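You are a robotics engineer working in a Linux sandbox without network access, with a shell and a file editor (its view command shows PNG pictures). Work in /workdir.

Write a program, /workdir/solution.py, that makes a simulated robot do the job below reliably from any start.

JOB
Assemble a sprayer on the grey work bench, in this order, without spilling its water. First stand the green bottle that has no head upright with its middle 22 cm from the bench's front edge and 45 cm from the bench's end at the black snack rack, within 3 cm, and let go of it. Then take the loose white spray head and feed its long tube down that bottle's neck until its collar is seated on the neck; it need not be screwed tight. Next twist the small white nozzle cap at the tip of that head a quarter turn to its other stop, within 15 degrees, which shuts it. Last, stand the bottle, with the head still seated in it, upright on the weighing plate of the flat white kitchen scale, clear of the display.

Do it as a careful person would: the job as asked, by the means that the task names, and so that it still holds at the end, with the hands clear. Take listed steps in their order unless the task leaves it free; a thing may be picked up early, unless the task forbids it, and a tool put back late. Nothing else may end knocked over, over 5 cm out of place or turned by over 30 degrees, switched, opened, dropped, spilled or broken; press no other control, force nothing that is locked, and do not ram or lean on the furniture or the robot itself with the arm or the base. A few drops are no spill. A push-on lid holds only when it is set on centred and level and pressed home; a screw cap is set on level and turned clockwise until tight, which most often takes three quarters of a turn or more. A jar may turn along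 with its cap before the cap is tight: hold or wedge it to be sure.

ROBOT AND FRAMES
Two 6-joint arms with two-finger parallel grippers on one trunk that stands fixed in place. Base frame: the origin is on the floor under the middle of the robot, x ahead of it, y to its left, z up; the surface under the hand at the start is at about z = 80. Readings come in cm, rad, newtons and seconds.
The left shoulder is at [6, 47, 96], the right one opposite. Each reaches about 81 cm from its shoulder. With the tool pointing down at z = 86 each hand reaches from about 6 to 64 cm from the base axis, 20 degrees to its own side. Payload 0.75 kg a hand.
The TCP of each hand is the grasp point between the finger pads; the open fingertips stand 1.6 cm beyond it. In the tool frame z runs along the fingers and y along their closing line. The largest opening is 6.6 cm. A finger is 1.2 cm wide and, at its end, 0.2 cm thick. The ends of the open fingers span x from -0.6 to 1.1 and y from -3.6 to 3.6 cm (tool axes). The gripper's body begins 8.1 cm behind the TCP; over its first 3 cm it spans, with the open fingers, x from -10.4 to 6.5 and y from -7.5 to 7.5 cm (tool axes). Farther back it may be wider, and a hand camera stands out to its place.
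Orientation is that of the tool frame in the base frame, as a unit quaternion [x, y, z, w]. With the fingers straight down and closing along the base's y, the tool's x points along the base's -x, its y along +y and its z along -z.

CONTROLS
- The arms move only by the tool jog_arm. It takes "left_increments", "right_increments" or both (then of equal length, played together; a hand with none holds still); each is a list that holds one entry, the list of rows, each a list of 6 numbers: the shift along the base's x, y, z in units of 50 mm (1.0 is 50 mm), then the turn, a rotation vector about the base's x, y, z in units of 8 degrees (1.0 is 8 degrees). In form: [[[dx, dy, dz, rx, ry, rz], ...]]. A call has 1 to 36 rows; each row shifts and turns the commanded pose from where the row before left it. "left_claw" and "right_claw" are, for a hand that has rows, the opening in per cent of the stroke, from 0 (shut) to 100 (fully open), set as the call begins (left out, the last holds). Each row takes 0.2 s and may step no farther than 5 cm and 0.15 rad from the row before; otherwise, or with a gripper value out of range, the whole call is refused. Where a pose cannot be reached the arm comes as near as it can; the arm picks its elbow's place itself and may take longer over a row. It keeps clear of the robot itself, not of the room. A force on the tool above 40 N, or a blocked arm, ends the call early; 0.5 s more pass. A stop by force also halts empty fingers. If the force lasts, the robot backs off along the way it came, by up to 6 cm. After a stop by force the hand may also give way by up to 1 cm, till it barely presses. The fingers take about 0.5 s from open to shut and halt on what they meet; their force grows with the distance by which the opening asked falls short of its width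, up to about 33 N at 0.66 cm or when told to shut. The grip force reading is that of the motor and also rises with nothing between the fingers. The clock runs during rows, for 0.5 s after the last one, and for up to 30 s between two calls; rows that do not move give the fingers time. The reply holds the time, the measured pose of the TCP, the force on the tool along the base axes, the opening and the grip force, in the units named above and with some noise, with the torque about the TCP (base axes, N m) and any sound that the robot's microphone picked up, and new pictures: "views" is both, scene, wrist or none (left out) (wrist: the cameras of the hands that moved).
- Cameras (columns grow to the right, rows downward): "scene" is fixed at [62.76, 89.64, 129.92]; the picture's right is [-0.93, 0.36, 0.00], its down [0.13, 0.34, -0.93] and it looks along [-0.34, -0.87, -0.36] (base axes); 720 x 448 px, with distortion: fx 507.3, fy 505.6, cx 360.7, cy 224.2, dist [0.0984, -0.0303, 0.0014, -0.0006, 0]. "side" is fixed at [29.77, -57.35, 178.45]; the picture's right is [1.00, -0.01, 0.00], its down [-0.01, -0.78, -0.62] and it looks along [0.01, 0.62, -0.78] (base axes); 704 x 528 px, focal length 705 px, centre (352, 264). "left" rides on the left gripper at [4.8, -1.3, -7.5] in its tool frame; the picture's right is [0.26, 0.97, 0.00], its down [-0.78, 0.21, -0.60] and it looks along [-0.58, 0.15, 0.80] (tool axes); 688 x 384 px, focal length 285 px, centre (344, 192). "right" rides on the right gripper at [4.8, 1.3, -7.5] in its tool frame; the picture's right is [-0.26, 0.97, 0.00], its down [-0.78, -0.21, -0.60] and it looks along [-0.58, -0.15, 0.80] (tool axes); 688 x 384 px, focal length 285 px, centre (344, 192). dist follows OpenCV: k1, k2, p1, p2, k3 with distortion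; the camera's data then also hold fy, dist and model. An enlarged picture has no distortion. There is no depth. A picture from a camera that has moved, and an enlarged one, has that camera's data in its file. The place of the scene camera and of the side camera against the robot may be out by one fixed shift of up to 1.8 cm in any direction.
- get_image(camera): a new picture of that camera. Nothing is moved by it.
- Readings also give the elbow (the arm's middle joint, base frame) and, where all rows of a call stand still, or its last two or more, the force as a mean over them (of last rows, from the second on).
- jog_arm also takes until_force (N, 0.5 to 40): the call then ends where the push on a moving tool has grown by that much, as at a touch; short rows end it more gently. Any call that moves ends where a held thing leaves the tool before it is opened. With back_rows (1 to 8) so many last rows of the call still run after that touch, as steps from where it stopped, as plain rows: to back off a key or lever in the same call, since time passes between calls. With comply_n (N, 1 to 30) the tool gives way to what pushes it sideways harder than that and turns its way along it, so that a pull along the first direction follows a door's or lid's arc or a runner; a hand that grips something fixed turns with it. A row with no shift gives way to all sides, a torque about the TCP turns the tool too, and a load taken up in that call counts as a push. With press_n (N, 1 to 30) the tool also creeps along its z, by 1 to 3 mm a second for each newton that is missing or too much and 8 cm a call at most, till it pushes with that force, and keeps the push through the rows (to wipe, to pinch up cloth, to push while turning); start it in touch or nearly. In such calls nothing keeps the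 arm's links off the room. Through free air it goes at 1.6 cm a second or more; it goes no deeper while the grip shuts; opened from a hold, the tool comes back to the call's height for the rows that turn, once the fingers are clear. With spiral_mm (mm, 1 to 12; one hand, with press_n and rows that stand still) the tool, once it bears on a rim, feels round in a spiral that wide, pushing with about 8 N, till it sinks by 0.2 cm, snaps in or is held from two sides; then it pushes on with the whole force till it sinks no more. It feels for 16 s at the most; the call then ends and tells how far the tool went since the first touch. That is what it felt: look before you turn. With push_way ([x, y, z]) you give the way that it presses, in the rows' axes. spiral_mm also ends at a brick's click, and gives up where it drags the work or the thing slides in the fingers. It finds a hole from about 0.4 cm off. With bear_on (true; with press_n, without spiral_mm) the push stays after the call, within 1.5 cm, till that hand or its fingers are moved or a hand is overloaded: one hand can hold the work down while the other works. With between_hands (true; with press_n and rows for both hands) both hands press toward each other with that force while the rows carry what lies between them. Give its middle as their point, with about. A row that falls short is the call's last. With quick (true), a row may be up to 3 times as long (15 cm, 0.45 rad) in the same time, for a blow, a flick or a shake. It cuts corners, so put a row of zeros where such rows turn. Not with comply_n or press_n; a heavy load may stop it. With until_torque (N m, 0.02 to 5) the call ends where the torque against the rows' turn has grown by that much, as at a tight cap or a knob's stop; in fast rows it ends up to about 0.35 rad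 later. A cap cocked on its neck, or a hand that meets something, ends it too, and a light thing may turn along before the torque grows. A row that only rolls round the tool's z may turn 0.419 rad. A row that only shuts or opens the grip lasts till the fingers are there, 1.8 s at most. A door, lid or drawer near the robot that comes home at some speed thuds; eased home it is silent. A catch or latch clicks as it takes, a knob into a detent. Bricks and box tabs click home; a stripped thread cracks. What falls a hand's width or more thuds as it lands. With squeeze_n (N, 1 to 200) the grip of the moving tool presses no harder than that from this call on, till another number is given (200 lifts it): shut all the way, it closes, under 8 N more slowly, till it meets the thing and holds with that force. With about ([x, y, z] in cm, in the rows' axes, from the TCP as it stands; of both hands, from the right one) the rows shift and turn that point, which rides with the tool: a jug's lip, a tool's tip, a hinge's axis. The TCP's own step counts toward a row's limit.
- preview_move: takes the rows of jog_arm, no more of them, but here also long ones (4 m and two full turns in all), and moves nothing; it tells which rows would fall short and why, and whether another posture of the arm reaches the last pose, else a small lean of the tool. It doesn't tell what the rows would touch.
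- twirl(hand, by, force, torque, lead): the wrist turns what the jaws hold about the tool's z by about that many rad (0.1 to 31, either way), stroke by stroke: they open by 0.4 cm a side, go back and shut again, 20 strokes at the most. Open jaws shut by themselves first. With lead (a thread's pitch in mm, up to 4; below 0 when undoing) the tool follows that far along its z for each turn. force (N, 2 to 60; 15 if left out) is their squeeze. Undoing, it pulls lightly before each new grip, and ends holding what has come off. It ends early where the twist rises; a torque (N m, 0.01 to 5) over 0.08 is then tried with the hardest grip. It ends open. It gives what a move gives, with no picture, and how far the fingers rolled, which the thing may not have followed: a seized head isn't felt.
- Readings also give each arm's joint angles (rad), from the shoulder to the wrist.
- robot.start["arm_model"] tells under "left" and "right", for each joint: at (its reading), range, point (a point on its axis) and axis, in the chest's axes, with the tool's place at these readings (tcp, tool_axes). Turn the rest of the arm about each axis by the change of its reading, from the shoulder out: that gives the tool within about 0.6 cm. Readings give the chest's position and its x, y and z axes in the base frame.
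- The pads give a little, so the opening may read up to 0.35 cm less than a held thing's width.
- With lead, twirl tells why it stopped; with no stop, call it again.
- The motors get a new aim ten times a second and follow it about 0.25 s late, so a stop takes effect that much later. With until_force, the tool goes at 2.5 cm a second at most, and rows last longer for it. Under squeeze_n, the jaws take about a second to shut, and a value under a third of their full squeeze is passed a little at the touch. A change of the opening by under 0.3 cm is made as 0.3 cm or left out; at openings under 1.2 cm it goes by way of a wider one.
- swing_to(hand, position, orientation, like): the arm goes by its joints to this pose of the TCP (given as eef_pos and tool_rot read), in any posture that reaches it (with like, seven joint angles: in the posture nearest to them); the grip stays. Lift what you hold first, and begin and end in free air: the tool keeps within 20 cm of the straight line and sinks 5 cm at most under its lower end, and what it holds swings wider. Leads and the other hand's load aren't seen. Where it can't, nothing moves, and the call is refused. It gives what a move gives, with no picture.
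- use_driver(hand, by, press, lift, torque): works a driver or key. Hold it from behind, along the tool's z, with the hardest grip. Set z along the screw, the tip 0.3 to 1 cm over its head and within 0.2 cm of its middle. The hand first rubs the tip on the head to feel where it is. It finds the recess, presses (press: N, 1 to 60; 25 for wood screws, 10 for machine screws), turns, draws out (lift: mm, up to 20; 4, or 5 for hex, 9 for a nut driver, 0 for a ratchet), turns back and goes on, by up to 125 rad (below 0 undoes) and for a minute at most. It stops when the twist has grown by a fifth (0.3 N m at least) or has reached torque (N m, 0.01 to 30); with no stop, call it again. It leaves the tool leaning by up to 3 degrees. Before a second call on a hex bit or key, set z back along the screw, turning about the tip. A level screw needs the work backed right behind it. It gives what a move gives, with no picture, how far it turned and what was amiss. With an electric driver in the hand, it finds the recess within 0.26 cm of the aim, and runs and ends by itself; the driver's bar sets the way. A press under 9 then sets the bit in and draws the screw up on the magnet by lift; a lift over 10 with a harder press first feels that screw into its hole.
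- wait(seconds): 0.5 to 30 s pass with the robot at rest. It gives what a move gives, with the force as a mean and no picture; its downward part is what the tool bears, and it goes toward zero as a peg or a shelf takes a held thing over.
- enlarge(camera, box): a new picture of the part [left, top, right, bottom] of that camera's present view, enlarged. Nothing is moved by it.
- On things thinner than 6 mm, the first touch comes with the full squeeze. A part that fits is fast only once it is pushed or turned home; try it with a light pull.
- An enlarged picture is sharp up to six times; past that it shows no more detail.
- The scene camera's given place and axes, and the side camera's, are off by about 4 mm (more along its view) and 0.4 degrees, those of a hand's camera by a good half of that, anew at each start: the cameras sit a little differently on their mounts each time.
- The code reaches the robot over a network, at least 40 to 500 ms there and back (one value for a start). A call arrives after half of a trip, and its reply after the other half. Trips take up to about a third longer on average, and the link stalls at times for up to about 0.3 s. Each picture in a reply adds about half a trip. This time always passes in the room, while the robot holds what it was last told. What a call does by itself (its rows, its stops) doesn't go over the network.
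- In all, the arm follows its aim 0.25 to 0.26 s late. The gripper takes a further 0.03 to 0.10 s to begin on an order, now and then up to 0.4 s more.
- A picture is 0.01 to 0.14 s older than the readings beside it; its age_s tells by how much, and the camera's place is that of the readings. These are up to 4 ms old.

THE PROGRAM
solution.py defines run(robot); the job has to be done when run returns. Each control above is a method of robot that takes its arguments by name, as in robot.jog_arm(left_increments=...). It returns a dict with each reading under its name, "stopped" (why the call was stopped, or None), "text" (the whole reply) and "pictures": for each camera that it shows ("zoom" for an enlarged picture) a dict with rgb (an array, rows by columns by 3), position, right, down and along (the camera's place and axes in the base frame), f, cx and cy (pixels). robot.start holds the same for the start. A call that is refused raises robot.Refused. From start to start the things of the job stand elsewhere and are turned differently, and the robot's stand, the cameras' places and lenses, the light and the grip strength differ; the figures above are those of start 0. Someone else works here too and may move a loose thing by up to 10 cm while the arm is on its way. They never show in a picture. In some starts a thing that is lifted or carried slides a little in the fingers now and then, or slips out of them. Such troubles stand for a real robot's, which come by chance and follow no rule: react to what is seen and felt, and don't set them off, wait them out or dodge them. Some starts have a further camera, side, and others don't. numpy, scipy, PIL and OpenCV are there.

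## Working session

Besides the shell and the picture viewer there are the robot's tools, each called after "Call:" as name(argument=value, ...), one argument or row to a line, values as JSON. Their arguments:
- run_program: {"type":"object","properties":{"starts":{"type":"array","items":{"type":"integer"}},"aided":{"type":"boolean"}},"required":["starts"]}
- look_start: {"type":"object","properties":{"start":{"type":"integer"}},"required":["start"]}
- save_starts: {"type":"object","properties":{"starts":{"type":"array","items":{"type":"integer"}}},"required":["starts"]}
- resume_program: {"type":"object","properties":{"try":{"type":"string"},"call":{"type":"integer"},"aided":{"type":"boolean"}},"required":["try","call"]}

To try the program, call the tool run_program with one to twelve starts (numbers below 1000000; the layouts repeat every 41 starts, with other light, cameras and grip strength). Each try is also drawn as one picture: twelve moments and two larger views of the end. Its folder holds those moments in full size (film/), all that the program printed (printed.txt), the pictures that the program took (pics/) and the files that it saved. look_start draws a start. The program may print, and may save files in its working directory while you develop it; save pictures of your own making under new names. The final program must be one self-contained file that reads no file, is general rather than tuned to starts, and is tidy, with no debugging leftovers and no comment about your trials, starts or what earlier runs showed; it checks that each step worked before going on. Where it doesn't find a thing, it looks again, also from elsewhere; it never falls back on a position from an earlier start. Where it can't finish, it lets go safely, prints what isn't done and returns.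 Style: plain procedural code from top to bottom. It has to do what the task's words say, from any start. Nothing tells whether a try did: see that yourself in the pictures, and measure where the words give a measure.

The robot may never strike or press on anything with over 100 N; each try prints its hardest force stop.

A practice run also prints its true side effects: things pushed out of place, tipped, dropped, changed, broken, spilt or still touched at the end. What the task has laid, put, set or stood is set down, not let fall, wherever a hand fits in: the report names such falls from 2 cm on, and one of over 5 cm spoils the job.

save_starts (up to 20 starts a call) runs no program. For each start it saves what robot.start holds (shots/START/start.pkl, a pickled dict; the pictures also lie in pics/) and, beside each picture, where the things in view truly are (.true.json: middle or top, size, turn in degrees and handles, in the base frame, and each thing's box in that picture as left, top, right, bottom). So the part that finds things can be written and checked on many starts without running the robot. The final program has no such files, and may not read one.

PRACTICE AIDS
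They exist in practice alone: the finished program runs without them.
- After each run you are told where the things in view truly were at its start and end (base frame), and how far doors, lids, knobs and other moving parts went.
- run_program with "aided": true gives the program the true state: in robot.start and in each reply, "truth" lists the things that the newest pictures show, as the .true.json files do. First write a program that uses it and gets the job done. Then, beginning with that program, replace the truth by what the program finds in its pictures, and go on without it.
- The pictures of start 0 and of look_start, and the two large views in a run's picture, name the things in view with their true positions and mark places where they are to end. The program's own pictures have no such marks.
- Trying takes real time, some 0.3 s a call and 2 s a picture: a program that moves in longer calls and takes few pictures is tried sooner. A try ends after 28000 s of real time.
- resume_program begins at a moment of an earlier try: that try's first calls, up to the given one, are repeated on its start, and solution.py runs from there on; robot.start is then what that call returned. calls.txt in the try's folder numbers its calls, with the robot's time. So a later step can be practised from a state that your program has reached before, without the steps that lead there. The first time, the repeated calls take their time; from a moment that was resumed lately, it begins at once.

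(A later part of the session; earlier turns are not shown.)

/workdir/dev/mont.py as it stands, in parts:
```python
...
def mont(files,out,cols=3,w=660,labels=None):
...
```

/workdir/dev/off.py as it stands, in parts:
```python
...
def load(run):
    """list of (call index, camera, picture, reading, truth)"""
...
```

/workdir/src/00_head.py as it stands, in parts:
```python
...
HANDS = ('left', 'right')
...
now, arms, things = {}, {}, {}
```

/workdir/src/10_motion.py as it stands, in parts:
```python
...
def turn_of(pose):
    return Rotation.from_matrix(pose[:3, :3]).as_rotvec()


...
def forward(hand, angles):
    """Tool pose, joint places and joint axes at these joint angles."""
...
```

```bash
cd /workdir && cat > dev/t14.py <<'EOF'
import sys,glob,pickle
for f in sorted(glob.glob('/workdir/src/[0-3]*.py')): exec(open(f).read())
from scipy.optimize import least_squares
np.set_printoptions(precision=2, suppress=True, linewidth=220)
def err(a, b): return np.r_[a[:3, 3] - b[:3, 3], np.degrees(turn_of(a @ inv(b)))]
for f in sorted(glob.glob('/tmp/eyes_*.pkl')):
    rows,A=pickle.load(open(f,'rb')); arms.update(A)
    for hand in HANDS:
        R=[r for r in rows if r[0]==hand]
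        if not R: continue
        def res(d,show=False):
            o=[]
            for h,q,T,Tt,n,i in R:
                P=forward(h,q+d[:6])[0]@inv(forward(h,q)[0])@T
                # compare at the thing's distance: camera pose
                e=err(Tt,P)
                if show: print('  ',i,n,q,'raw',err(Tt,T),'res',e)
                o.append(e/[.4,.4,.4,.7,.7,.7]*(1 if len(n)>1 else .5))
            return np.r_[np.concatenate(o),d/0.06]
        s=least_squares(res,np.zeros(6),loss='soft_l1')
        print(f,hand,'dq deg',np.degrees(s.x)); res(s.x,True)
EOF
python3 dev/t14.py
```

```text
/tmp/eyes_012_start3.pkl left dq deg [-0.34 -1.81  2.54  2.11 -2.45 -0.88]
   3 bhe [ 1.12 -0.47  1.67 -0.06  1.93  0.84] raw [-0.72  0.27 -0.84 -2.65  0.83 -1.37] res [-0.13  0.36 -0.2  -0.31 -0.15  0.02]
   5 bhe [ 1.36  0.23  0.92 -0.06  2.    1.08] raw [-0.63  0.63 -0.37 -2.45  1.59 -1.52] res [-0.19  0.6  -0.39 -0.42  0.11 -0.02]
   7 bhe [-0.46 -0.51  1.69  0.06  1.97 -1.57] raw [ 0.16  0.35 -0.49 -1.27 -2.33 -1.12] res [ 0.05  0.97  0.13 -0.26  0.16  0.02]
   26 h [ 0.48 -0.13  2.14  0.2   1.07  1.92] raw [-0.22 -0.4  -0.34 -2.16 -1.1   0.74] res [ 0.35 -0.29 -0.19  0.11 -0.24 -0.11]
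   28 h [ 0.53 -0.03  2.21  0.17  0.92  1.93] raw [-0.18 -0.32 -0.35 -2.19 -0.51  0.78] res [ 0.4  -0.33 -0.28 -0.07  0.33 -0.29]
/tmp/eyes_012_start3.pkl right dq deg [-1.35  0.18 -0.72  4.28 -0.01  1.2 ]
   37 bh [ 1.24  0.39  0.97 -0.35  1.51  0.62] raw [ 0.42 -0.43 -0.02  2.72  4.41 -0.06] res [ 0.56 -0.65  0.15  0.38  0.45  1.46]
   39 bh [ 0.53  0.39  0.98  0.35  1.51 -1.15] raw [ 0.26  0.66  0.82  3.5   2.13 -1.23] res [ 0.13  0.39 -0.   -0.45 -0.01  0.31]
   55 bh [ 1.14  0.53  1.1  -0.34  1.23  0.62] raw [ 0.11  0.1  -0.14  2.91  3.96 -3.09] res [ 0.09 -0.   -0.    0.13  0.16 -0.41]
   57 bh [ 0.63  0.52  1.08  0.33  1.24 -1.14] raw [ 0.17  0.49  0.71  3.56  2.53 -3.02] res [-0.19  0.25 -0.08 -0.33 -0.02 -0.47]
/tmp/eyes_015_start2.pkl left dq deg [ 1.31 -0.2   0.73 -2.3  -1.7   0.07]
   3 bhe [ 1.11 -0.47  1.67 -0.05  1.94  0.84] raw [ 0.26 -0.14 -0.41 -0.75 -2.45 -0.58] res [-0.2   0.1  -0.18 -0.63  0.03 -0.08]
   5 bhe [ 1.36  0.23  0.91 -0.06  1.99  1.07] raw [-0.1  -0.33 -0.45 -1.21 -2.35 -0.45] res [-0.02  0.13 -0.3  -0.49 -0.   -0.05]
   36 bh [ 1.64  0.14  2.32 -1.05  1.31 -0.69] raw [-0.12 -1.1   0.12 -0.34 -0.36 -3.53] res [ 0.3  -0.21  0.19  0.03 -0.09  0.47]
   39 bh [ 1.46  0.22  2.38 -1.16  1.19 -0.61] raw [-0.14 -1.2  -0.    0.07 -0.2  -3.6 ] res [ 0.27 -0.25  0.15  0.26 -0.35  0.46]
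   46 bhe [ 1.29 -0.13  1.33 -0.05  1.94  1.  ] raw [ 0.03 -0.39 -0.51 -0.91 -2.52 -0.54] res [-0.15 -0.01 -0.32 -0.37 -0.09 -0.02]
   60 bhe [ 1.28 -0.2   1.44 -0.06  1.89  0.99] raw [ 0.09 -0.39 -0.5  -0.89 -2.51 -0.68] res [-0.14 -0.03 -0.3  -0.38 -0.05 -0.07]
   65 bh [ 1.52  0.01  2.31 -0.95  1.19  2.25] raw [-0.12 -1.24 -0.05 -0.12 -1.12 -3.82] res [ 0.23 -0.39 -0.05  0.33 -0.41  0.05]
   68 h [ 1.37  0.09  2.36 -1.02  1.07  2.32] raw [-0.17 -1.38 -0.05 -0.39 -1.47 -3.03] res [ 0.18 -0.49  0.02 -0.1  -1.08  0.95]
   82 bhe [-0.27 -0.56  1.72  0.06  1.98 -1.54] raw [-0.24  0.62 -0.47  2.24 -0.33 -0.22] res [-0.55  0.18 -0.15 -0.07  0.28  0.05]
   85 bh [ 0.44  0.12  1.97  0.3   1.06 -1.59] raw [-0.13 -0.04 -0.6   1.29 -1.88 -2.28] res [-0.06  0.01 -0.21 -0.24  0.09 -0.32]
   88 h [ 0.44  0.21  2.03  0.4   0.92 -1.64] raw [-0.29 -0.08 -0.58  1.44 -2.27 -2.02] res [-0.11 -0.06 -0.19 -0.1  -0.39  0.14]
   118 he [ 0.96 -0.59  1.7  -0.05  2.01  0.68] raw [-0.65 -0.55 -2.    0.02 -4.5  -0.24] res [-1.21 -0.41 -1.76 -0.19 -2.09  0.08]
   120 bhe [ 1.33  0.04  1.13 -0.06  1.97  1.05] raw [ 0.11 -0.32 -0.56 -1.22 -2.23 -0.45] res [ 0.06  0.1  -0.38 -0.57  0.16  0.02]
   125 h [ 0.42  0.13  1.96  0.33  1.09 -1.68] raw [-0.28 -0.21 -0.64  1.95 -2.24 -2.11] res [-0.21 -0.19 -0.22  0.35 -0.32 -0.16]
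   128 h [ 0.44  0.21  2.03  0.4   0.92 -1.68] raw [-0.34 -0.22 -0.6   2.   -2.32 -2.37] res [-0.15 -0.2  -0.21  0.46 -0.45 -0.19]
/tmp/eyes_015_start2.pkl right dq deg [-1.16  0.23 -0.56  2.    1.37 -2.98]
   104 bh [ 1.13 -0.17  1.71 -0.27  1.2   0.37] raw [ 0.25 -0.29  0.39 -1.32  1.76  1.98] res [ 0.21  0.07  0.52 -0.16  0.24  0.76]
   106 bh [ 0.26  0.39  1.27  0.66  1.4  -1.75] raw [-0.05 -0.49  0.47  2.17 -0.35  1.53] res [-0.17 -0.1  -0.06  0.15  0.29 -0.3 ]
/tmp/eyes_015_start22.pkl left dq deg [-1.15 -0.98  1.97  0.85 -2.87 -2.7 ]
   33 h [ 0.48  0.09  2.   -0.32  1.09 -1.28] raw [ 0.18  0.09 -0.65 -1.55 -0.69 -2.29] res [ 0.26 -0.29 -0.24 -0.04 -0.33 -0.5 ]
   36 h [ 0.45  0.22  2.01 -0.35  1.01 -1.23] raw [ 0.09 -0.08 -0.66 -1.21 -0.66 -2.44] res [ 0.26 -0.46 -0.31  0.47 -0.4  -0.76]
   212 bhe [ 1.29 -0.12  1.32 -0.05  1.94  1.01] raw [ 0.58 -0.12 -0.39 -1.9   0.54 -1.91] res [0.16 0.07 0.06 0.01 0.37 0.06]
   216 bhe [ 1.27 -0.2   1.44 -0.05  1.9   0.99] raw [ 0.52 -0.01 -0.51 -2.18  0.42 -2.13] res [ 0.15  0.18 -0.01 -0.28  0.28 -0.18]
   220 bhe [ 0.96 -0.59  1.72 -0.05  2.01  0.68] raw [ 0.19 -0.65 -0.87 -1.06 -0.77 -1.65] res [-0.09 -0.38 -0.2   0.77 -0.28  0.37]
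   222 bhe [ 1.33  0.05  1.12 -0.05  1.97  1.04] raw [ 0.48  0.09 -0.37 -2.15  0.61 -2.06] res [-0.03  0.3  -0.01 -0.26  0.37 -0.07]
/tmp/eyes_015_start22.pkl right dq deg [ 1.3   4.26 -6.71 -4.72  3.8  -0.53]
   45 bh [ 1.25  0.26  1.42 -0.53  1.03  0.71] raw [ 0.99  2.74  1.81 -3.41 -1.88 -0.39] res [ 0.08  1.07  0.92 -0.89  2.67 -0.56]
   47 bh [ 0.43  0.42  1.19  0.59  1.22 -1.38] raw [ 0.55  0.53 -1.42 -4.78 -3.15  3.49] res [-0.33 -0.02 -0.44 -0.11 -1.56 -0.21]
/tmp/eyes_015_start4.pkl left dq deg [ 2.    0.36  0.59 -6.   -0.74  0.16]
   3 bhe [ 1.12 -0.47  1.67 -0.05  1.93  0.84] raw [ 1.22  0.25 -0.33  2.41 -5.1   0.23] res [-0.05 -0.03 -0.11 -0.14 -0.09 -0.01]
   5 bhe [ 1.36  0.24  0.9  -0.06  2.    1.07] raw [ 0.72 -0.12 -0.25  1.3  -5.13  0.66] res [0.17 0.07 0.09 0.05 0.23 0.12]
   7 bhe [-0.46 -0.51  1.69  0.06  1.97 -1.57] raw [-0.48  0.74 -0.21  4.98  2.49  0.53] res [-0.18 -0.56  0.2   0.05 -0.1   0.13]
   14 he [ 0.7  -0.7   1.75 -0.04  2.05  0.42] raw [ 1.5   0.33 -0.74  4.07 -3.07  1.  ] res [ 0.32 -0.55 -0.56 -0.01  0.25 -0.03]
   16 bhe [ 1.29 -0.12  1.32 -0.05  1.94  1.01] raw [ 1.02  0.21 -0.29  1.35 -5.31  0.19] res [ 0.08  0.26 -0.01 -0.3   0.08 -0.04]
   18 bhe [-0.62 -0.42  1.59  0.06  1.97 -1.55] raw [-0.51  1.42 -0.45  4.02  3.14  0.07] res [-0.08  0.25 -0.03 -0.44 -0.17 -0.36]
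   37 h [ 0.58 -0.29  2.29  0.21  1.03  2.06] raw [ 0.2   0.42 -0.7   4.69 -3.07 -3.9 ] res [-0.03 -0.44 -0.01  0.   -0.21  0.33]
   39 h [ 0.54 -0.13  2.33  0.32  0.87  2.  ] raw [-0.16  0.23 -0.66  4.95 -2.48 -5.24] res [-0.   -0.57  0.1   0.61 -0.13 -0.01]
   79 bhe [ 1.28 -0.17  1.43 -0.06  1.9   0.99] raw [ 1.05 -0.11 -0.51  2.15 -5.65 -0.1 ] res [ 0.04 -0.11 -0.24  0.39 -0.17  0.08]
   81 bhe [-0.26 -0.56  1.72  0.06  1.98 -1.54] raw [-0.34  1.    0.54  6.1   1.05  0.53] res [-0.32 -0.37  0.93  0.8  -0.46 -0.02]
   83 bhe [ 1.27 -0.2   1.44 -0.05  1.9   0.99] raw [ 1.3   0.03 -0.55  2.06 -5.21  0.01] res [ 0.27  0.02 -0.28  0.29  0.21  0.01]
   92 he [ 0.97 -0.59  1.7  -0.05  2.    0.68] raw [ 1.39  0.17 -0.48  3.43 -4.39  0.66] res [ 0.09 -0.32 -0.28  0.29  0.04 -0.04]
   94 bhe [ 1.33  0.04  1.13 -0.06  1.97  1.05] raw [ 0.61 -0.38 -0.35  2.03 -5.69  0.54] res [-0.15 -0.25 -0.05  0.62 -0.29  0.2 ]
   96 bhe [-0.54 -0.46  1.62  0.06  1.98 -1.56] raw [-0.74  0.94  0.77  5.53  2.59  0.54] res [-0.38 -0.28  1.18  0.85 -0.35  0.01]
   124 h [ 0.57 -0.25  2.26  0.18  1.06  2.03] raw [ 0.27  0.5  -0.65  4.65 -3.17 -4.43] res [ 0.01 -0.37  0.01 -0.02 -0.33 -0.13]
```

```bash
cd /workdir && ls runs/015_start22/o0[4-6]* | head -30; cat dev/mont.py; cat dev/off.py; grep -v -e creep -e 'see survey [a-z]' runs/015_start22/notes.txt | sed -n 8,50p | cut -c1-230
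```

```text
runs/015_start22/o047_watch_0.jpg
runs/015_start22/o047_watch_1.jpg
runs/015_start22/o052_watch_0.jpg
runs/015_start22/o052_watch_1.jpg
runs/015_start22/o058_watch_0.jpg
runs/015_start22/o058_watch_1.jpg
runs/015_start22/o063_watch_0.jpg
runs/015_start22/o063_watch_1.jpg
import cv2,sys,numpy as np
def mont(files,out,cols=3,w=660,labels=None):
    ims=[]
    for i,f in enumerate(files):
        im=cv2.imread(f) if isinstance(f,str) else f
        h=int(im.shape[0]*w/im.shape[1])
        im=cv2.resize(im,(w,h),interpolation=cv2.INTER_AREA if w<im.shape[1] else cv2.INTER_CUBIC)
        lab=labels[i] if labels else (f[-40:] if isinstance(f,str) else str(i))
        cv2.putText(im,lab,(5,15),0,0.5,(0,255,255),1)
        ims.append(im)
    H=max(i.shape[0] for i in ims)
    ims=[np.pad(i,((0,H-i.shape[0]),(0,0),(0,0))) for i in ims]
    while len(ims)%cols: ims.append(np.zeros_like(ims[0]))
    cv2.imwrite(out,np.vstack([np.hstack(ims[i:i+cols]) for i in range(0,len(ims),cols)]))
if __name__=='__main__':
    mont(sys.argv[4:],sys.argv[1],int(sys.argv[2]),int(sys.argv[3]))
import pickle, time, sys, glob
def note(*a): pass
def record(*a,**k): pass
for f in sorted(glob.glob('/workdir/src/[0-3]*.py')): exec(open(f).read())
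sys.path.insert(0,'/workdir/dev')
from mont import mont
np.set_printoptions(precision=2, suppress=True, linewidth=220)
def truth_of(t):
    T={}
    for x in t: T.setdefault(x['name'],[]).append(x)
    o={}
    if 'green spray bottle' in T:
        b=T['green spray bottle'][0]; o['bottle']=frame(np.array(b['centre'])-[0,0,7.1]); o['tilt']=b['tilt']
    if "green bottle's nozzle" in T and 'trigger' in T:
        n=T["green bottle's nozzle"][0]; tr=min(T['trigger'],key=lambda a:norm(np.array(a['pivot'])-n['pivot']))
        x=unit(n['axis']); y=np.array(tr['axis'],float); y=unit(y-x*(x@y))
        o['head']=frame(n['pivot'],np.c_[x,y,np.cross(x,y)])@frame([-5.5,0,-5.3]); o['nozzle']=n['now']
    if 'kitchen scale pan' in T: o['scale']=frame(np.array(T['kitchen scale pan'][0]['top'])-[0,0,1.8])
    if "strip for the arms' bases" in T:
        s=T["strip for the arms' bases"][0]['top']; o['corner']=np.array([s[0]-13,s[1]+75,80.])
    return o
def tool_of(r,h): return frame(r[h+'_eef_pos'],Rotation.from_quat(r[h+'_tool_rot']).as_matrix())
def load(run):
    """list of (call index, camera, picture, reading, truth)"""
    L=pickle.load(open(f'/workdir/runs/{run}/log.pkl','rb')); out=[]; tr={}; reading=None
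    for i,(n,k,r) in enumerate(L):
        if 'left_eef_pos' in r: reading=r
        if 'truth' in r: tr={**tr,**truth_of(r['truth'])}
        for c,p in (r.get('pictures') or {}).items():
            out.append(dict(i=i,cam=k['camera'] if c=='zoom' else c,zoom=c=='zoom',pic=p,reading=reading,truth=tr,tag=r.get('tag')))
    return out
def mkview(e,balance=None):
    h=e['cam']; p=e['pic']
    if balance is None: balance=white_balance(p['rgb'])
    if h in HANDS:
        T=tool_of(e['reading'],h); eye=body(fingers(e['reading'][h+'_gripper_width']),T,HAND_SPREAD)
    else:
        T=frame(p['position']); eye=body([],T,(1,1,1,.4,.4,.4))
    return view_of(p,eye,inv(T)@camera_pose(p),balance)
def draw(view,sightings,crop=None,gain=.7,out=520,dots=True):
    im=(255*(view['rgb'][...,::-1]/255.)**gain).astype(np.uint8); H,W=im.shape[:2]
    sightings=[s for s in sightings if len(s['points'])]
    allp=[project(view,carry(s['thing']['pose'],s['points']))[0] for s in sightings]
    if crop and allp:
        P=np.vstack(allp); c=(P.min(0)+P.max(0))/2; r=(P.max(0)-P.min(0)).max()/2*crop+6
        k=out/(2*r); M=np.array([[k,0,out/2-k*c[0]],[0,k,out/2-k*c[1]]]); sz=(out,out)
    else:
        k=out/W; M=np.array([[k,0,0],[0,k,0.]]); sz=(out,int(H*k))
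    im=cv2.warpAffine(im,M,sz,flags=cv2.INTER_CUBIC)
    if dots:
      for s,P in zip(sightings,allp):
        for p,w in zip(P@M[:,:2].T+M[:,2],s['weights']):
            cv2.circle(im,(int(p[0]*8),int(p[1]*8)),8,(0,255,255) if w>.3 else (0,0,255),-1,cv2.LINE_AA,3)
    return im
def err(a,b): return np.r_[a[:3,3]-b[:3,3],np.degrees(turn_of(a@inv(b)))]
def sheet(ims,labels,cols,w=None,name='m'):
    mont(ims,f'/workdir/pics/{name}.png',cols,w or ims[0].shape[1],labels)
[25 t=56 r=100] check down w 2.59 6.60 F [-7.  9. 11.] [ 9.  5. 10.] TRUE bottle [53.9 10.6 80.1] tilt 1 rel [-13.37  28.34 -11.78] fit-true [-15.38  -5.51   0.58] [-0.3 -1.5 -0. ] 
[28 t=59 r=107] see placed: bottle 0.54/115 [ 0.2  0.8  0.  -0.   0.   0. ] eye [ 0.   0.  -0.4  1.5  0.6 -0.2]
[30 t=63 r=113] check placed w 6.60 6.60 F [-0. -2. -8.] [10.  5. 10.] TRUE bottle [53.9 10.5 80. ] tilt 0 spot err [0.2  0.42 0.  ] bottle-spot [-0.1 -0.5  0. ]
[30 t=63 r=119] plan head 1.75 83.43 [ 0.48 -0.01  1.38 -0.29  1.79 -1.49] [ 0.   -0.98 -0.21] [-0.    0.21 -0.98] [(array([ 30.68,  -0.44, 104.58]), np.float64(26.54333569359517)), (array([ 50.73, -14.7 , 104.58]), np.float64(82.
[33 t=74 r=136] see close in 4: head 0.67/182 [-0.2  0.   0.5  0.3 -0.8  2.1] eye [ 0.  -0.  -0.1 -1.1 -1.1 -0.2]
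[36 t=77 r=142] see close in 0: head 0.64/144 [-0.1  0.1  0.5  0.2 -0.5  2.3] eye [ 0.  -0.  -0.1 -1.1 -1.2 -0.2]
[38 t=80 r=148] check grip head w 3.26 6.60 F [-4.  0.  6.] [ 9.  6. 10.] TRUE bottle [53.9 10.5 80. ] tilt 0 tcp in head [-0.06  1.01  0.69]
[45 t=94 r=179] see watch bottle: bottle 0.63/132 [ 0.8 -1.4 -0.   0.   0.   0. ] eye [-0.   0.1  0.4 -1.6 -6.   0.7]
[45 t=94 r=182] see watch head: head 0.49/133 [-0.1 -1.1 -1.2  2.4  5.5  2.7] eye [ 0.   0.2  0.2  1.  -1.7  2.5]
[47 t=100 r=195] see watch bottle: bottle 0.57/127 [ 1.  -0.1  0.  -0.   0.   0. ] eye [-0.   0.  -0.5 -5.3 -2.9  0. ]
[47 t=100 r=197] see watch head: head 0.54/144 [ 0.8 -0.6  2.  -0.3  3.9 -2.6] eye [-0.1  0.1 -0.2 -2.6  0.4  1.1]
[47 t=100 r=197] see watch: bottle 0.63/132 head 0.62/85 bottle 0.57/126 head 0.57/130
[47 t=100 r=198] check watch w 3.26 6.60 F [ 5. -7. -5.] [-20.  -7.  -7.] TRUE bottle [53.9 10.5 80. ] tilt 0 rel [-0.02 -0.79 14.85] fit-true [-0.07 -0.15  0.67] [ 0.4 -0.1 -2.4] 
[47 t=100 r=198] feed 15.51 miss 0.14 gap [0.12 4.54]
[50 t=105 r=209] see watch bottle: bottle 0.57/127 [ 0.7 -0.1  0.   0.   0.1 -0. ] eye [-0.  -0.  -0.6 -5.  -2.8  0.7]
[50 t=105 r=212] see watch head: head 0.59/145 [ 0.7 -1.3  2.4  3.8  3.2 -0.5] eye [-0.   0.1 -0.2 -1.5  0.5  0.8]
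[52 t=111 r=224] see watch bottle: bottle 0.62/132 [ 0.9 -1.4 -0.   0.   0.   0. ] eye [-0.   0.   0.4 -1.5 -6.   0.5]
[52 t=111 r=226] see watch head: head 0.52/107 [-0.3 -1.7 -1.4  5.3 -0.6 -9.6] eye [ 0.1  0.1  0.2  0.7 -2.5  1.3]
[52 t=111 r=226] see watch: bottle 0.57/126 head 0.61/139 bottle 0.62/132 head 0.62/68
[52 t=111 r=226] check watch w 3.26 6.60 F [-10.  14.  -2.] [ -4. -18.  -6.] TRUE bottle [53.9 10.5 80. ] tilt 0 rel [ 0.01 -0.69 13.81] fit-true [-0.08 -0.19  0.72] [ 0.4 -0.1 -0.9] 
[52 t=111 r=226] feed 14.53 miss 0.21 gap [0.06 1.81]
[56 t=119 r=244] see watch bottle: bottle 0.63/132 [ 0.9 -1.7 -0.   0.1  0.1  0. ] eye [-0.   0.   0.3 -1.6 -6.  -0.1]
[56 t=119 r=247] see watch head: head 0.54/87 [ 0.4 -1.3 -1.1 -1.7 14.2 -6.9] eye [ 0.   0.   0.2  0.5 -1.8  0.9]
[58 t=126 r=260] see watch bottle: bottle 0.56/127 [ 1.1 -0.1  0.   0.1  0.1 -0. ] eye [-0.  -0.  -0.5 -5.2 -2.7 -0.1]
[58 t=126 r=263] see watch head: head 0.52/126 [ 0.7 -1.4  2.3  1.4  3.4 -1.3] eye [-0.   0.1 -0.2 -1.8  0.5  0.2]
[58 t=126 r=263] see watch: bottle 0.64/130 head 0.47/31 bottle 0.57/123 head 0.53/107
[58 t=126 r=263] check watch w 3.26 6.60 F [ 0. -2. -2.] [-18.  -8.  -6.] TRUE bottle [53.9 10.5 80. ] tilt 0 rel [ 0.05 -0.08  8.71] fit-true [-0.   -0.17  0.77] [ 1.5 -0.4 -0.6] 
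[58 t=126 r=263] feed 9.48 miss 0.14 gap [0.09 0.95]
[61 t=133 r=278] see watch bottle: bottle 0.54/128 [ 0.6  0.1  0.   0.1  0.1 -0. ] eye [ 0.  -0.  -0.5 -4.9 -2.5  0.7]
[61 t=133 r=281] see watch head: head 0.45/81 [ 0.4 -1.1  2.8  2.6  4.6 -1.4] eye [ 0.   0.  -0.2 -1.3  0.9 -0.3]
[63 t=139 r=298] see watch bottle: bottle 0.50/132 [ 0.9 -1.5 -0.   0.1  0.1 -0. ] eye [-0.   0.   0.5 -1.4 -5.8  0.2]
[63 t=139 r=302] see watch head: head 0.40/21 [ 0.4 -1.  -0.9  5.8  3.9  4.4] eye [ 0.   0.   0.2  1.4 -2.2  0. ]
[63 t=139 r=302] see watch: bottle 0.58/112 head 0.52/64 bottle 0.59/71 head 0.46/29
[63 t=139 r=302] check watch w 3.26 6.60 F [ 1. -3.  4.] [ -4. -16.  -6.] TRUE bottle [53.9 10.5 80. ] tilt 0 rel [-0.02  0.28  1.07] fit-true [ 0.02 -0.14  0.51] [ 1.4  0.1 -0.6] 
[63 t=139 r=302] collar [0.14 1.58] gap [0.14 0.89]
[67 t=151 r=328] peck [0. 0. 0.] height by reading 1.24
[67 t=151 r=328] check peck w 3.26 6.60 F [-9. 11. 15.] [ -3. -14.  -4.] TRUE bottle [53.9 10.5 80. ] tilt 0 rel [0.13 0.08 0.77] fit-true [-0.13  0.06  0.81] [ 1.4 -0.5 -0.6] 
[70 t=153 r=338] see watch bottle: bottle 0.50/132 [ 1.1 -1.5 -0.   0.1  0.1 -0. ] eye [-0.   0.   0.4 -1.5 -6.1  0.2]
[70 t=153 r=342] see watch head: head 0.35/18 [ 0.2 -1.4 -1.1  3.5  7.4 -5.6] eye [ 0.1  0.   0.2  1.2 -1.7 -0.2]
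[72 t=161 r=357] see watch bottle: bottle 0.55/127 [ 1.1  0.1  0.   0.1  0.1 -0. ] eye [-0.  -0.  -0.5 -4.9 -2.6  0.1]
[72 t=161 r=360] see watch head: head 0.44/83 [ 0.6 -1.1  2.5  2.2  2.9 -2.4] eye [ 0.   0.  -0.2 -1.8 -0.3 -0.2]
[72 t=161 r=360] see watch: bottle 0.60/75 head 0.46/28 bottle 0.57/112 head 0.49/63
[72 t=161 r=360] check watch w 3.26 6.60 F [  1.  -1. -10.] [-20.  -9.  -7.] TRUE bottle [53.9 10.5 80. ] tilt 0 rel [0.18 0.18 1.27] fit-true [-0.11 -0.25  0.45] [ 1.8  0.1 -1.2] 
```

```bash
cd /workdir && python3 - <<'EOF'
import cv2,sys
sys.path.insert(0,'dev')
from mont import mont
fs=['o052_watch_0','o052_watch_1','o063_watch_0','o063_watch_1']
ims=[cv2.imread(f'runs/015_start22/{f}.jpg')[0:384,170:520] for f in fs]
mont(ims,'pics/m.png',2,620,fs)
EOF
```

```text
(no output)
```

View /workdir/pics/m.png

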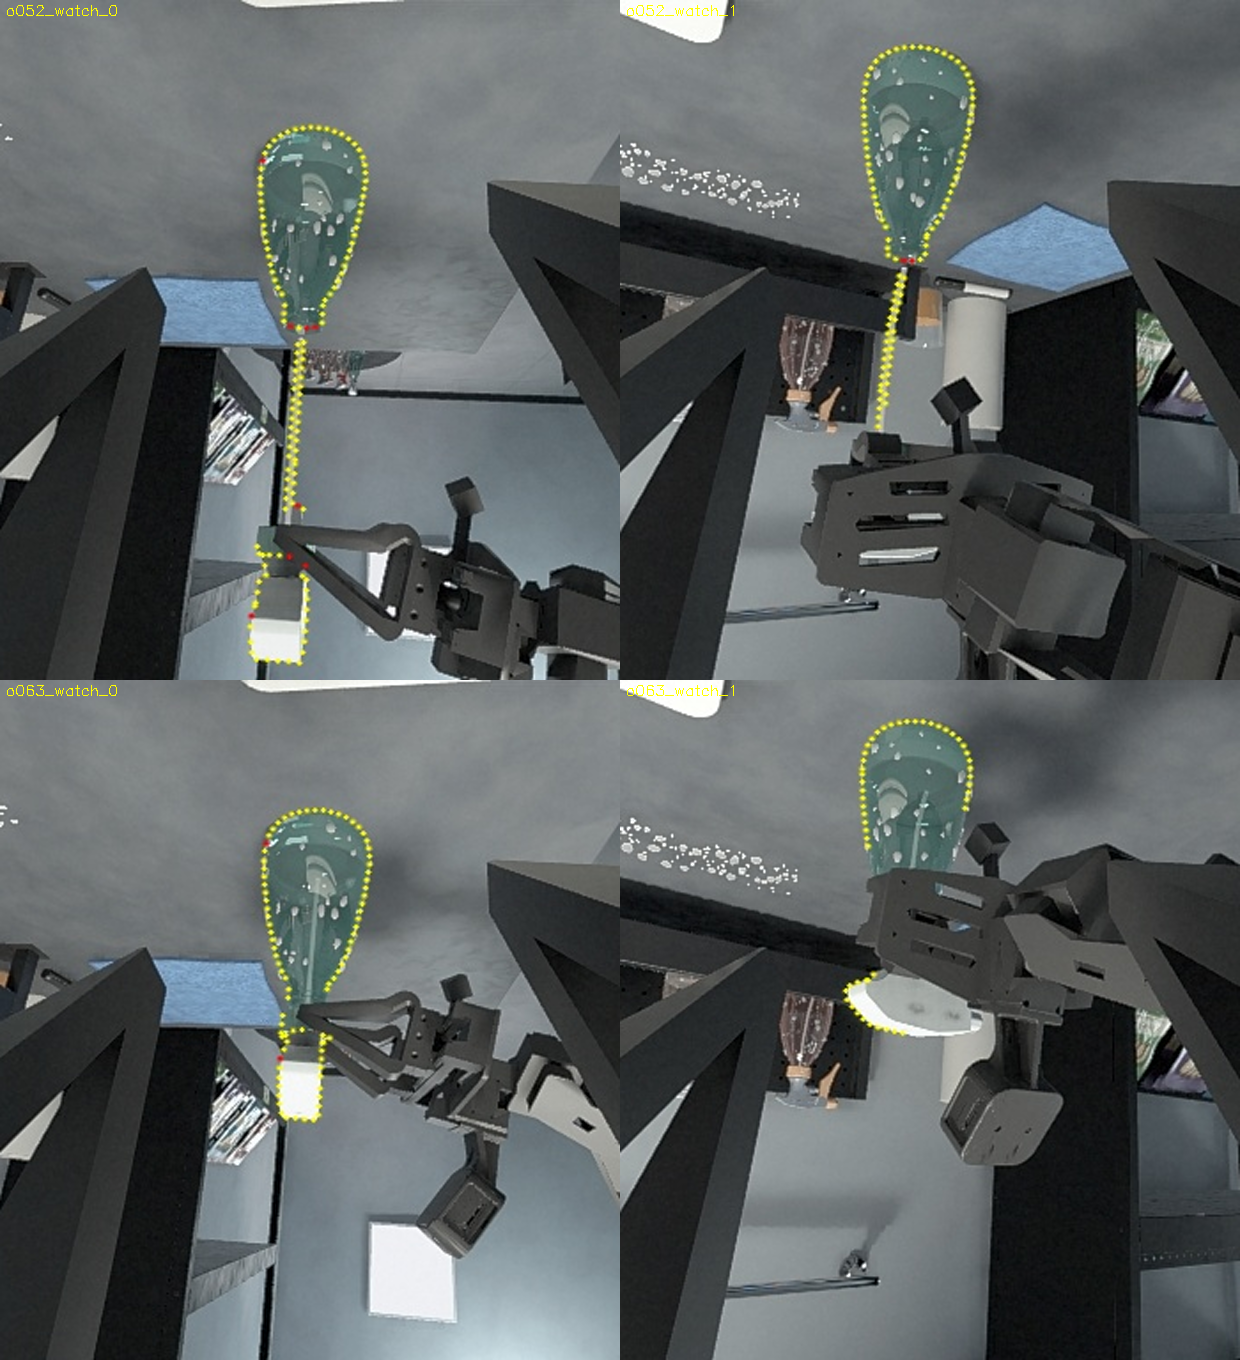

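```bash
cd /workdir && grep -h -e 'swing refused' -e 'plan head' -e stopped runs/015_start*/notes.txt runs/012_start*/notes.txt | cut -c1-420; python3 - <<'EOF'
import pickle,numpy as np
s=pickle.load(open('shots/3/start.pkl','rb'))
print(s['arm_model']['left']['range']); print(s['left_eef_pos'],s['left_tool_rot'],s['left_joint angles'])
EOF
```

```text
[40 t=84 r=162] stopped left left hand out of reach, approached as far as the arm can
[56 t=131 r=261] stopped left left hand out of reach, approached as far as the arm can
[82 t=196 r=418] plan head 1.29 80.94 [ 0.44  0.01  1.34  0.27  1.75 -1.38] [ 0.   -0.98 -0.21] [ 0.   -0.21  0.98] [(array([ 27.08, -14.11, 109.47]), np.float64(31.302362406489767)), (array([ 50.  , -22.52, 103.3 ]), np.float64(95.35975448560113))]
[122 t=286 r=611] plan head 1.29 80.94 [ 0.42  0.02  1.34  0.29  1.78 -1.45] [ 0.   -0.98 -0.21] [ 0.   -0.21  0.98] [(array([ 26.95, -13.99, 109.47]), np.float64(31.564427754595098)), (array([ 49.91, -22.3 , 103.3 ]), np.float64(95.62181983370645))]
[30 t=63 r=119] plan head 1.75 83.43 [ 0.48 -0.01  1.38 -0.29  1.79 -1.49] [ 0.   -0.98 -0.21] [-0.    0.21 -0.98] [(array([ 30.68,  -0.44, 104.58]), np.float64(26.54333569359517)), (array([ 50.73, -14.7 , 104.58]), np.float64(82.54333569359517))]
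[34 t=96 r=187] plan head 1.19 100.84 [ 0.57 -0.35  1.71  0.18  1.66  2.18] [-1.    0.   -0.09] [-0.09 -0.    1.  ] [(array([ 21.33,  -7.59, 109.48]), np.float64(31.319563928404623)), (array([ 44.47, -19.24, 109.48]), np.float64(95.31956392840463))]
[51 t=128 r=243] swing refused left [ 0.54 -0.29  1.66  0.25  1.65  2.25] [ 0.59  0.13  1.66 -1.47 -0.79 -1.8 ] it found no way there; nothing moved
[121 t=348 r=729] plan head 1.12 101.11 [ 0.57 -0.32  1.68  0.16  1.7   2.14] [-1.    0.   -0.09] [-0.09 -0.    1.  ] [(array([ 19.92,  -4.34, 109.48]), np.float64(23.315811065420387)), (array([ 41.21, -19.1 , 109.48]), np.float64(87.31581106542039))]
[130 t=370 r=768] swing refused left [ 0.55 -0.3   1.67  0.23  1.64  2.25] [ 0.59  0.13  1.67 -1.47 -0.79 -1.8 ] it found no way there; nothing moved
[24 t=53 r=92] plan head 0.50 113.57 [ 0.31 -0.02  1.36 -0.06  1.79  1.52] (array([ 0., -1.,  0.]), array([0., 0., 1.]))
[33 t=72 r=127] swing refused left [ 54.45  10.22 112.6 ] it found no way there; nothing moved
[23 t=54 r=95] plan head 0.33 106.76 [ 0.49 -0.2   1.57  0.17  1.7   2.04] (array([-1.  ,  0.  , -0.09]), array([-0.09, -0.  ,  1.  ]))
[[-3.05433, 3.05433], [-1.81514, 1.22173], [0.0, 0.0], [0.03491, 3.10669], [-3.05433, 3.05433], [-1.8326, 2.19911], [-3.05433, 3.05433]]
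[29.15, 20.17, 112.8] [0.0, 1.0, 0.005, -0.003] [0.859, 0.017, 0.0, 1.321, -0.002, 1.817, 0.857]
```

```bash
cd /workdir && grep -h -e creep -e 'close in' -e peck runs/015_start22/notes.txt | sed -n 1,75p | cut -c1-110
```

```text
[10 t=35 r=68] see close in 4: bottle 0.45/118 [-0.1  0.8 -0.  -0.  -0.   0. ] eye [ 0.  -0.  -0.4  0.8  1.4  
[11 t=36 r=70] creep [ 0.05 -0.15  0.1 ] [0. 0. 0.]
[12 t=36 r=71] see close in 0: bottle 0.48/108 [-0.   0.7  0.  -0.   0.   0. ] eye [ 0.  -0.  -0.4  1.3  0.9  
[13 t=38 r=73] creep [-0.01 -0.08  0.26] [ 0.   -3.23  0.  ]
[14 t=40 r=75] creep [-0.01 -0.12  0.37] [ 0.  -4.3  0. ]
[15 t=41 r=76] creep [-0.   -0.14  0.4 ] [ 0.   -4.07 -2.87]
[16 t=42 r=78] creep [-0.11 -0.14  0.12] [ 2.57 -3.58  3.01]
[17 t=43 r=79] creep [0.15 0.09 0.44] [-2.35 -3.38 -4.97]
[18 t=44 r=80] creep [ 0.01 -0.02  0.24] [ 0.   -3.25  0.  ]
[19 t=46 r=82] creep [ 0.03 -0.07  0.28] [ 0.    0.   -2.97]
[20 t=47 r=84] creep [ 0.03 -0.07  0.26] [ 0.    0.   -3.03]
[24 t=54 r=96] creep [ 0.08 -0.02  0.2 ] [0. 0. 0.]
[33 t=74 r=136] see close in 4: head 0.67/182 [-0.2  0.   0.5  0.3 -0.8  2.1] eye [ 0.  -0.  -0.1 -1.1 -1.1 -0
[35 t=77 r=141] creep [-0.11  0.12  0.06] [0. 0. 0.]
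[36 t=77 r=142] see close in 0: head 0.64/144 [-0.1  0.1  0.5  0.2 -0.5  2.3] eye [ 0.  -0.  -0.1 -1.1 -1.2 -0
[37 t=78 r=145] creep [-0.03  0.1   0.01] [0. 0. 0.]
[42 t=91 r=173] creep [0.03 0.15 0.65] [ 0.   -8.69  0.  ]
[43 t=93 r=176] creep [0.05 0.07 0.47] [0. 0. 0.]
[48 t=104 r=206] creep [-0.05 -0.01  0.02] [0. 0. 0.]
[53 t=117 r=237] creep [-0.21 -0.21 -0.08] [5.14 0.   0.  ]
[54 t=118 r=240] creep [-0.07 -0.08  0.  ] [0. 0. 0.]
[59 t=132 r=274] creep [-0.   -0.01 -0.05] [0. 0. 0.]
[63 t=139 r=302] creep [-0.   -0.14  0.02] [ 1.52  0.   -3.74]
[64 t=145 r=313] creep [-0.12 -0.01 -0.22] [1.63 0.   3.68]
[65 t=146 r=316] creep [ 0.01 -0.02 -0.1 ] [0. 0. 0.]
[67 t=151 r=328] peck [0. 0. 0.] height by reading 1.24
[67 t=151 r=328] check peck w 3.26 6.60 F [-9. 11. 15.] [ -3. -14.  -4.] TRUE bottle [53.9 10.5 80. ] tilt 0 r
[72 t=161 r=360] creep [-0.08  0.08 -0.12] [0.   0.   4.71]
[73 t=166 r=372] creep [-0.01 -0.03  0.  ] [0. 0. 0.]
[75 t=170 r=383] peck [0. 0. 0.] height by reading 1.24
[75 t=170 r=383] check peck w 3.26 6.60 F [-9.  9. 15.] [-21.  -8.  -8.] TRUE bottle [54.  10.5 80. ] tilt 0 r
[80 t=179 r=414] creep [-0.04  0.12 -0.36] [-0.78  0.    4.36]
[81 t=185 r=426] creep [ 0.05 -0.09 -0.01] [ 0.    0.   -4.07]
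[82 t=187 r=429] creep [-0.06  0.06 -0.17] [0.   0.   3.57]
[83 t=188 r=432] creep [-0.01  0.01  0.  ] [0. 0. 0.]
[85 t=192 r=444] peck [0.08 0.   0.  ] height by reading 1.31
[85 t=192 r=444] check peck w 3.26 6.60 F [-8.  8. 15.] [ -4. -17.  -7.] TRUE bottle [54.  10.4 80. ] tilt 1 r
[90 t=202 r=478] creep [-0.27  0.1  -0.33] [ 2.47  0.   12.25]
[91 t=207 r=493] creep [0.04 0.01 0.25] [-0.63  0.   -1.14]
[92 t=209 r=497] creep [-0.04  0.05  0.22] [0.   0.   2.74]
[93 t=210 r=500] creep [-0.04  0.02  0.27] [0.   0.   2.19]
[94 t=211 r=503] creep [-0.03  0.02  0.27] [0.   0.   1.83]
[95 t=212 r=505] creep [-0.03  0.02  0.27] [0.   0.   1.83]
[96 t=213 r=507] creep [-0.02  0.03  0.27] [0.   0.   1.77]
[97 t=214 r=510] creep [-0.02  0.03  0.27] [0.   0.   1.77]
[100 t=220 r=523] peck [-0.06  0.07  0.  ] height by reading 1.33
[100 t=220 r=523] check peck w 3.26 6.60 F [-9. 11. 14.] [-20.  -8.  -7.] TRUE bottle [54.  10.4 80. ] tilt 1 
[105 t=229 r=552] creep [-0.11 -0.04 -0.32] [1.79 0.   2.43]
[106 t=235 r=563] creep [-0.01 -0.07 -0.14] [ 0.78  0.   -1.63]
[107 t=236 r=566] creep [-0.05  0.02 -0.24] [0.  0.  1.9]
[108 t=237 r=568] creep [ 0.05 -0.13  0.04] [ 0.79  0.   -5.13]
[109 t=238 r=571] creep [ 0.01  0.03 -0.18] [0. 0. 0.]
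[111 t=243 r=580] peck [-0.02 -0.1   0.  ] height by reading 1.23
[111 t=243 r=580] check peck w 3.26 6.60 F [-8. 10. 13.] [ -4. -14.  -5.] TRUE bottle [54.  10.4 80. ] tilt 1 
[117 t=258 r=618] creep [ 0.07 -0.08 -0.02] [0. 0. 0.]
[117 t=258 r=618] creep [ 0.17 -0.02 -0.32] [-2.    9.96 -6.95]
[118 t=259 r=622] creep [-0.09 -0.04 -0.02] [1.61 0.   1.99]
[119 t=260 r=624] creep [-0.02 -0.02  0.03] [0. 0. 0.]
[121 t=264 r=634] peck [0.1  0.06 0.  ] height by reading 1.23
[121 t=264 r=634] check peck w 3.26 6.60 F [-7.  7. 16.] [-19.  -7.  -8.] TRUE bottle [54.  10.4 80. ] tilt 0 
[127 t=279 r=679] creep [-0.03 -0.05  0.14] [0. 0. 0.]
[127 t=279 r=679] creep [-0.16 -0.01 -0.16] [2.19 0.   5.42]
[128 t=280 r=681] creep [-0.08 -0.04 -0.06] [1.47 0.   1.61]
[129 t=282 r=685] creep [ 0.   -0.06 -0.06] [ 0.6   0.   -1.96]
[130 t=283 r=690] creep [ 0.03  0.1  -0.11] [-1.37  0.    1.72]
[131 t=284 r=693] creep [ 0.03 -0.07  0.17] [ 0.    0.   -2.73]
[132 t=285 r=695] creep [-0.04  0.02  0.  ] [0.   0.   1.98]
[133 t=286 r=698] creep [ 0.03 -0.1   0.24] [ 0.72  0.   -3.55]
[134 t=288 r=700] creep [-0.02  0.01  0.07] [0.   0.   0.92]
[137 t=293 r=712] peck [-0.12  0.04  0.  ] height by reading 1.32
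[137 t=293 r=712] check peck w 3.26 6.60 F [-9. 11. 16.] [-2. -9. -2.] TRUE bottle [54.  10.4 80. ] tilt 0 rel
[142 t=303 r=744] creep [ 0.1  -0.24 -0.51] [  1.17  15.4  -10.66]
[143 t=308 r=755] creep [-0.03  0.02  0.03] [0.   0.   1.86]
[144 t=310 r=758] creep [ 0.03 -0.14  0.28] [ 1.11  0.   -4.82]
[145 t=311 r=761] creep [0.07 0.04 0.13] [-1.26  0.   -1.39]
```

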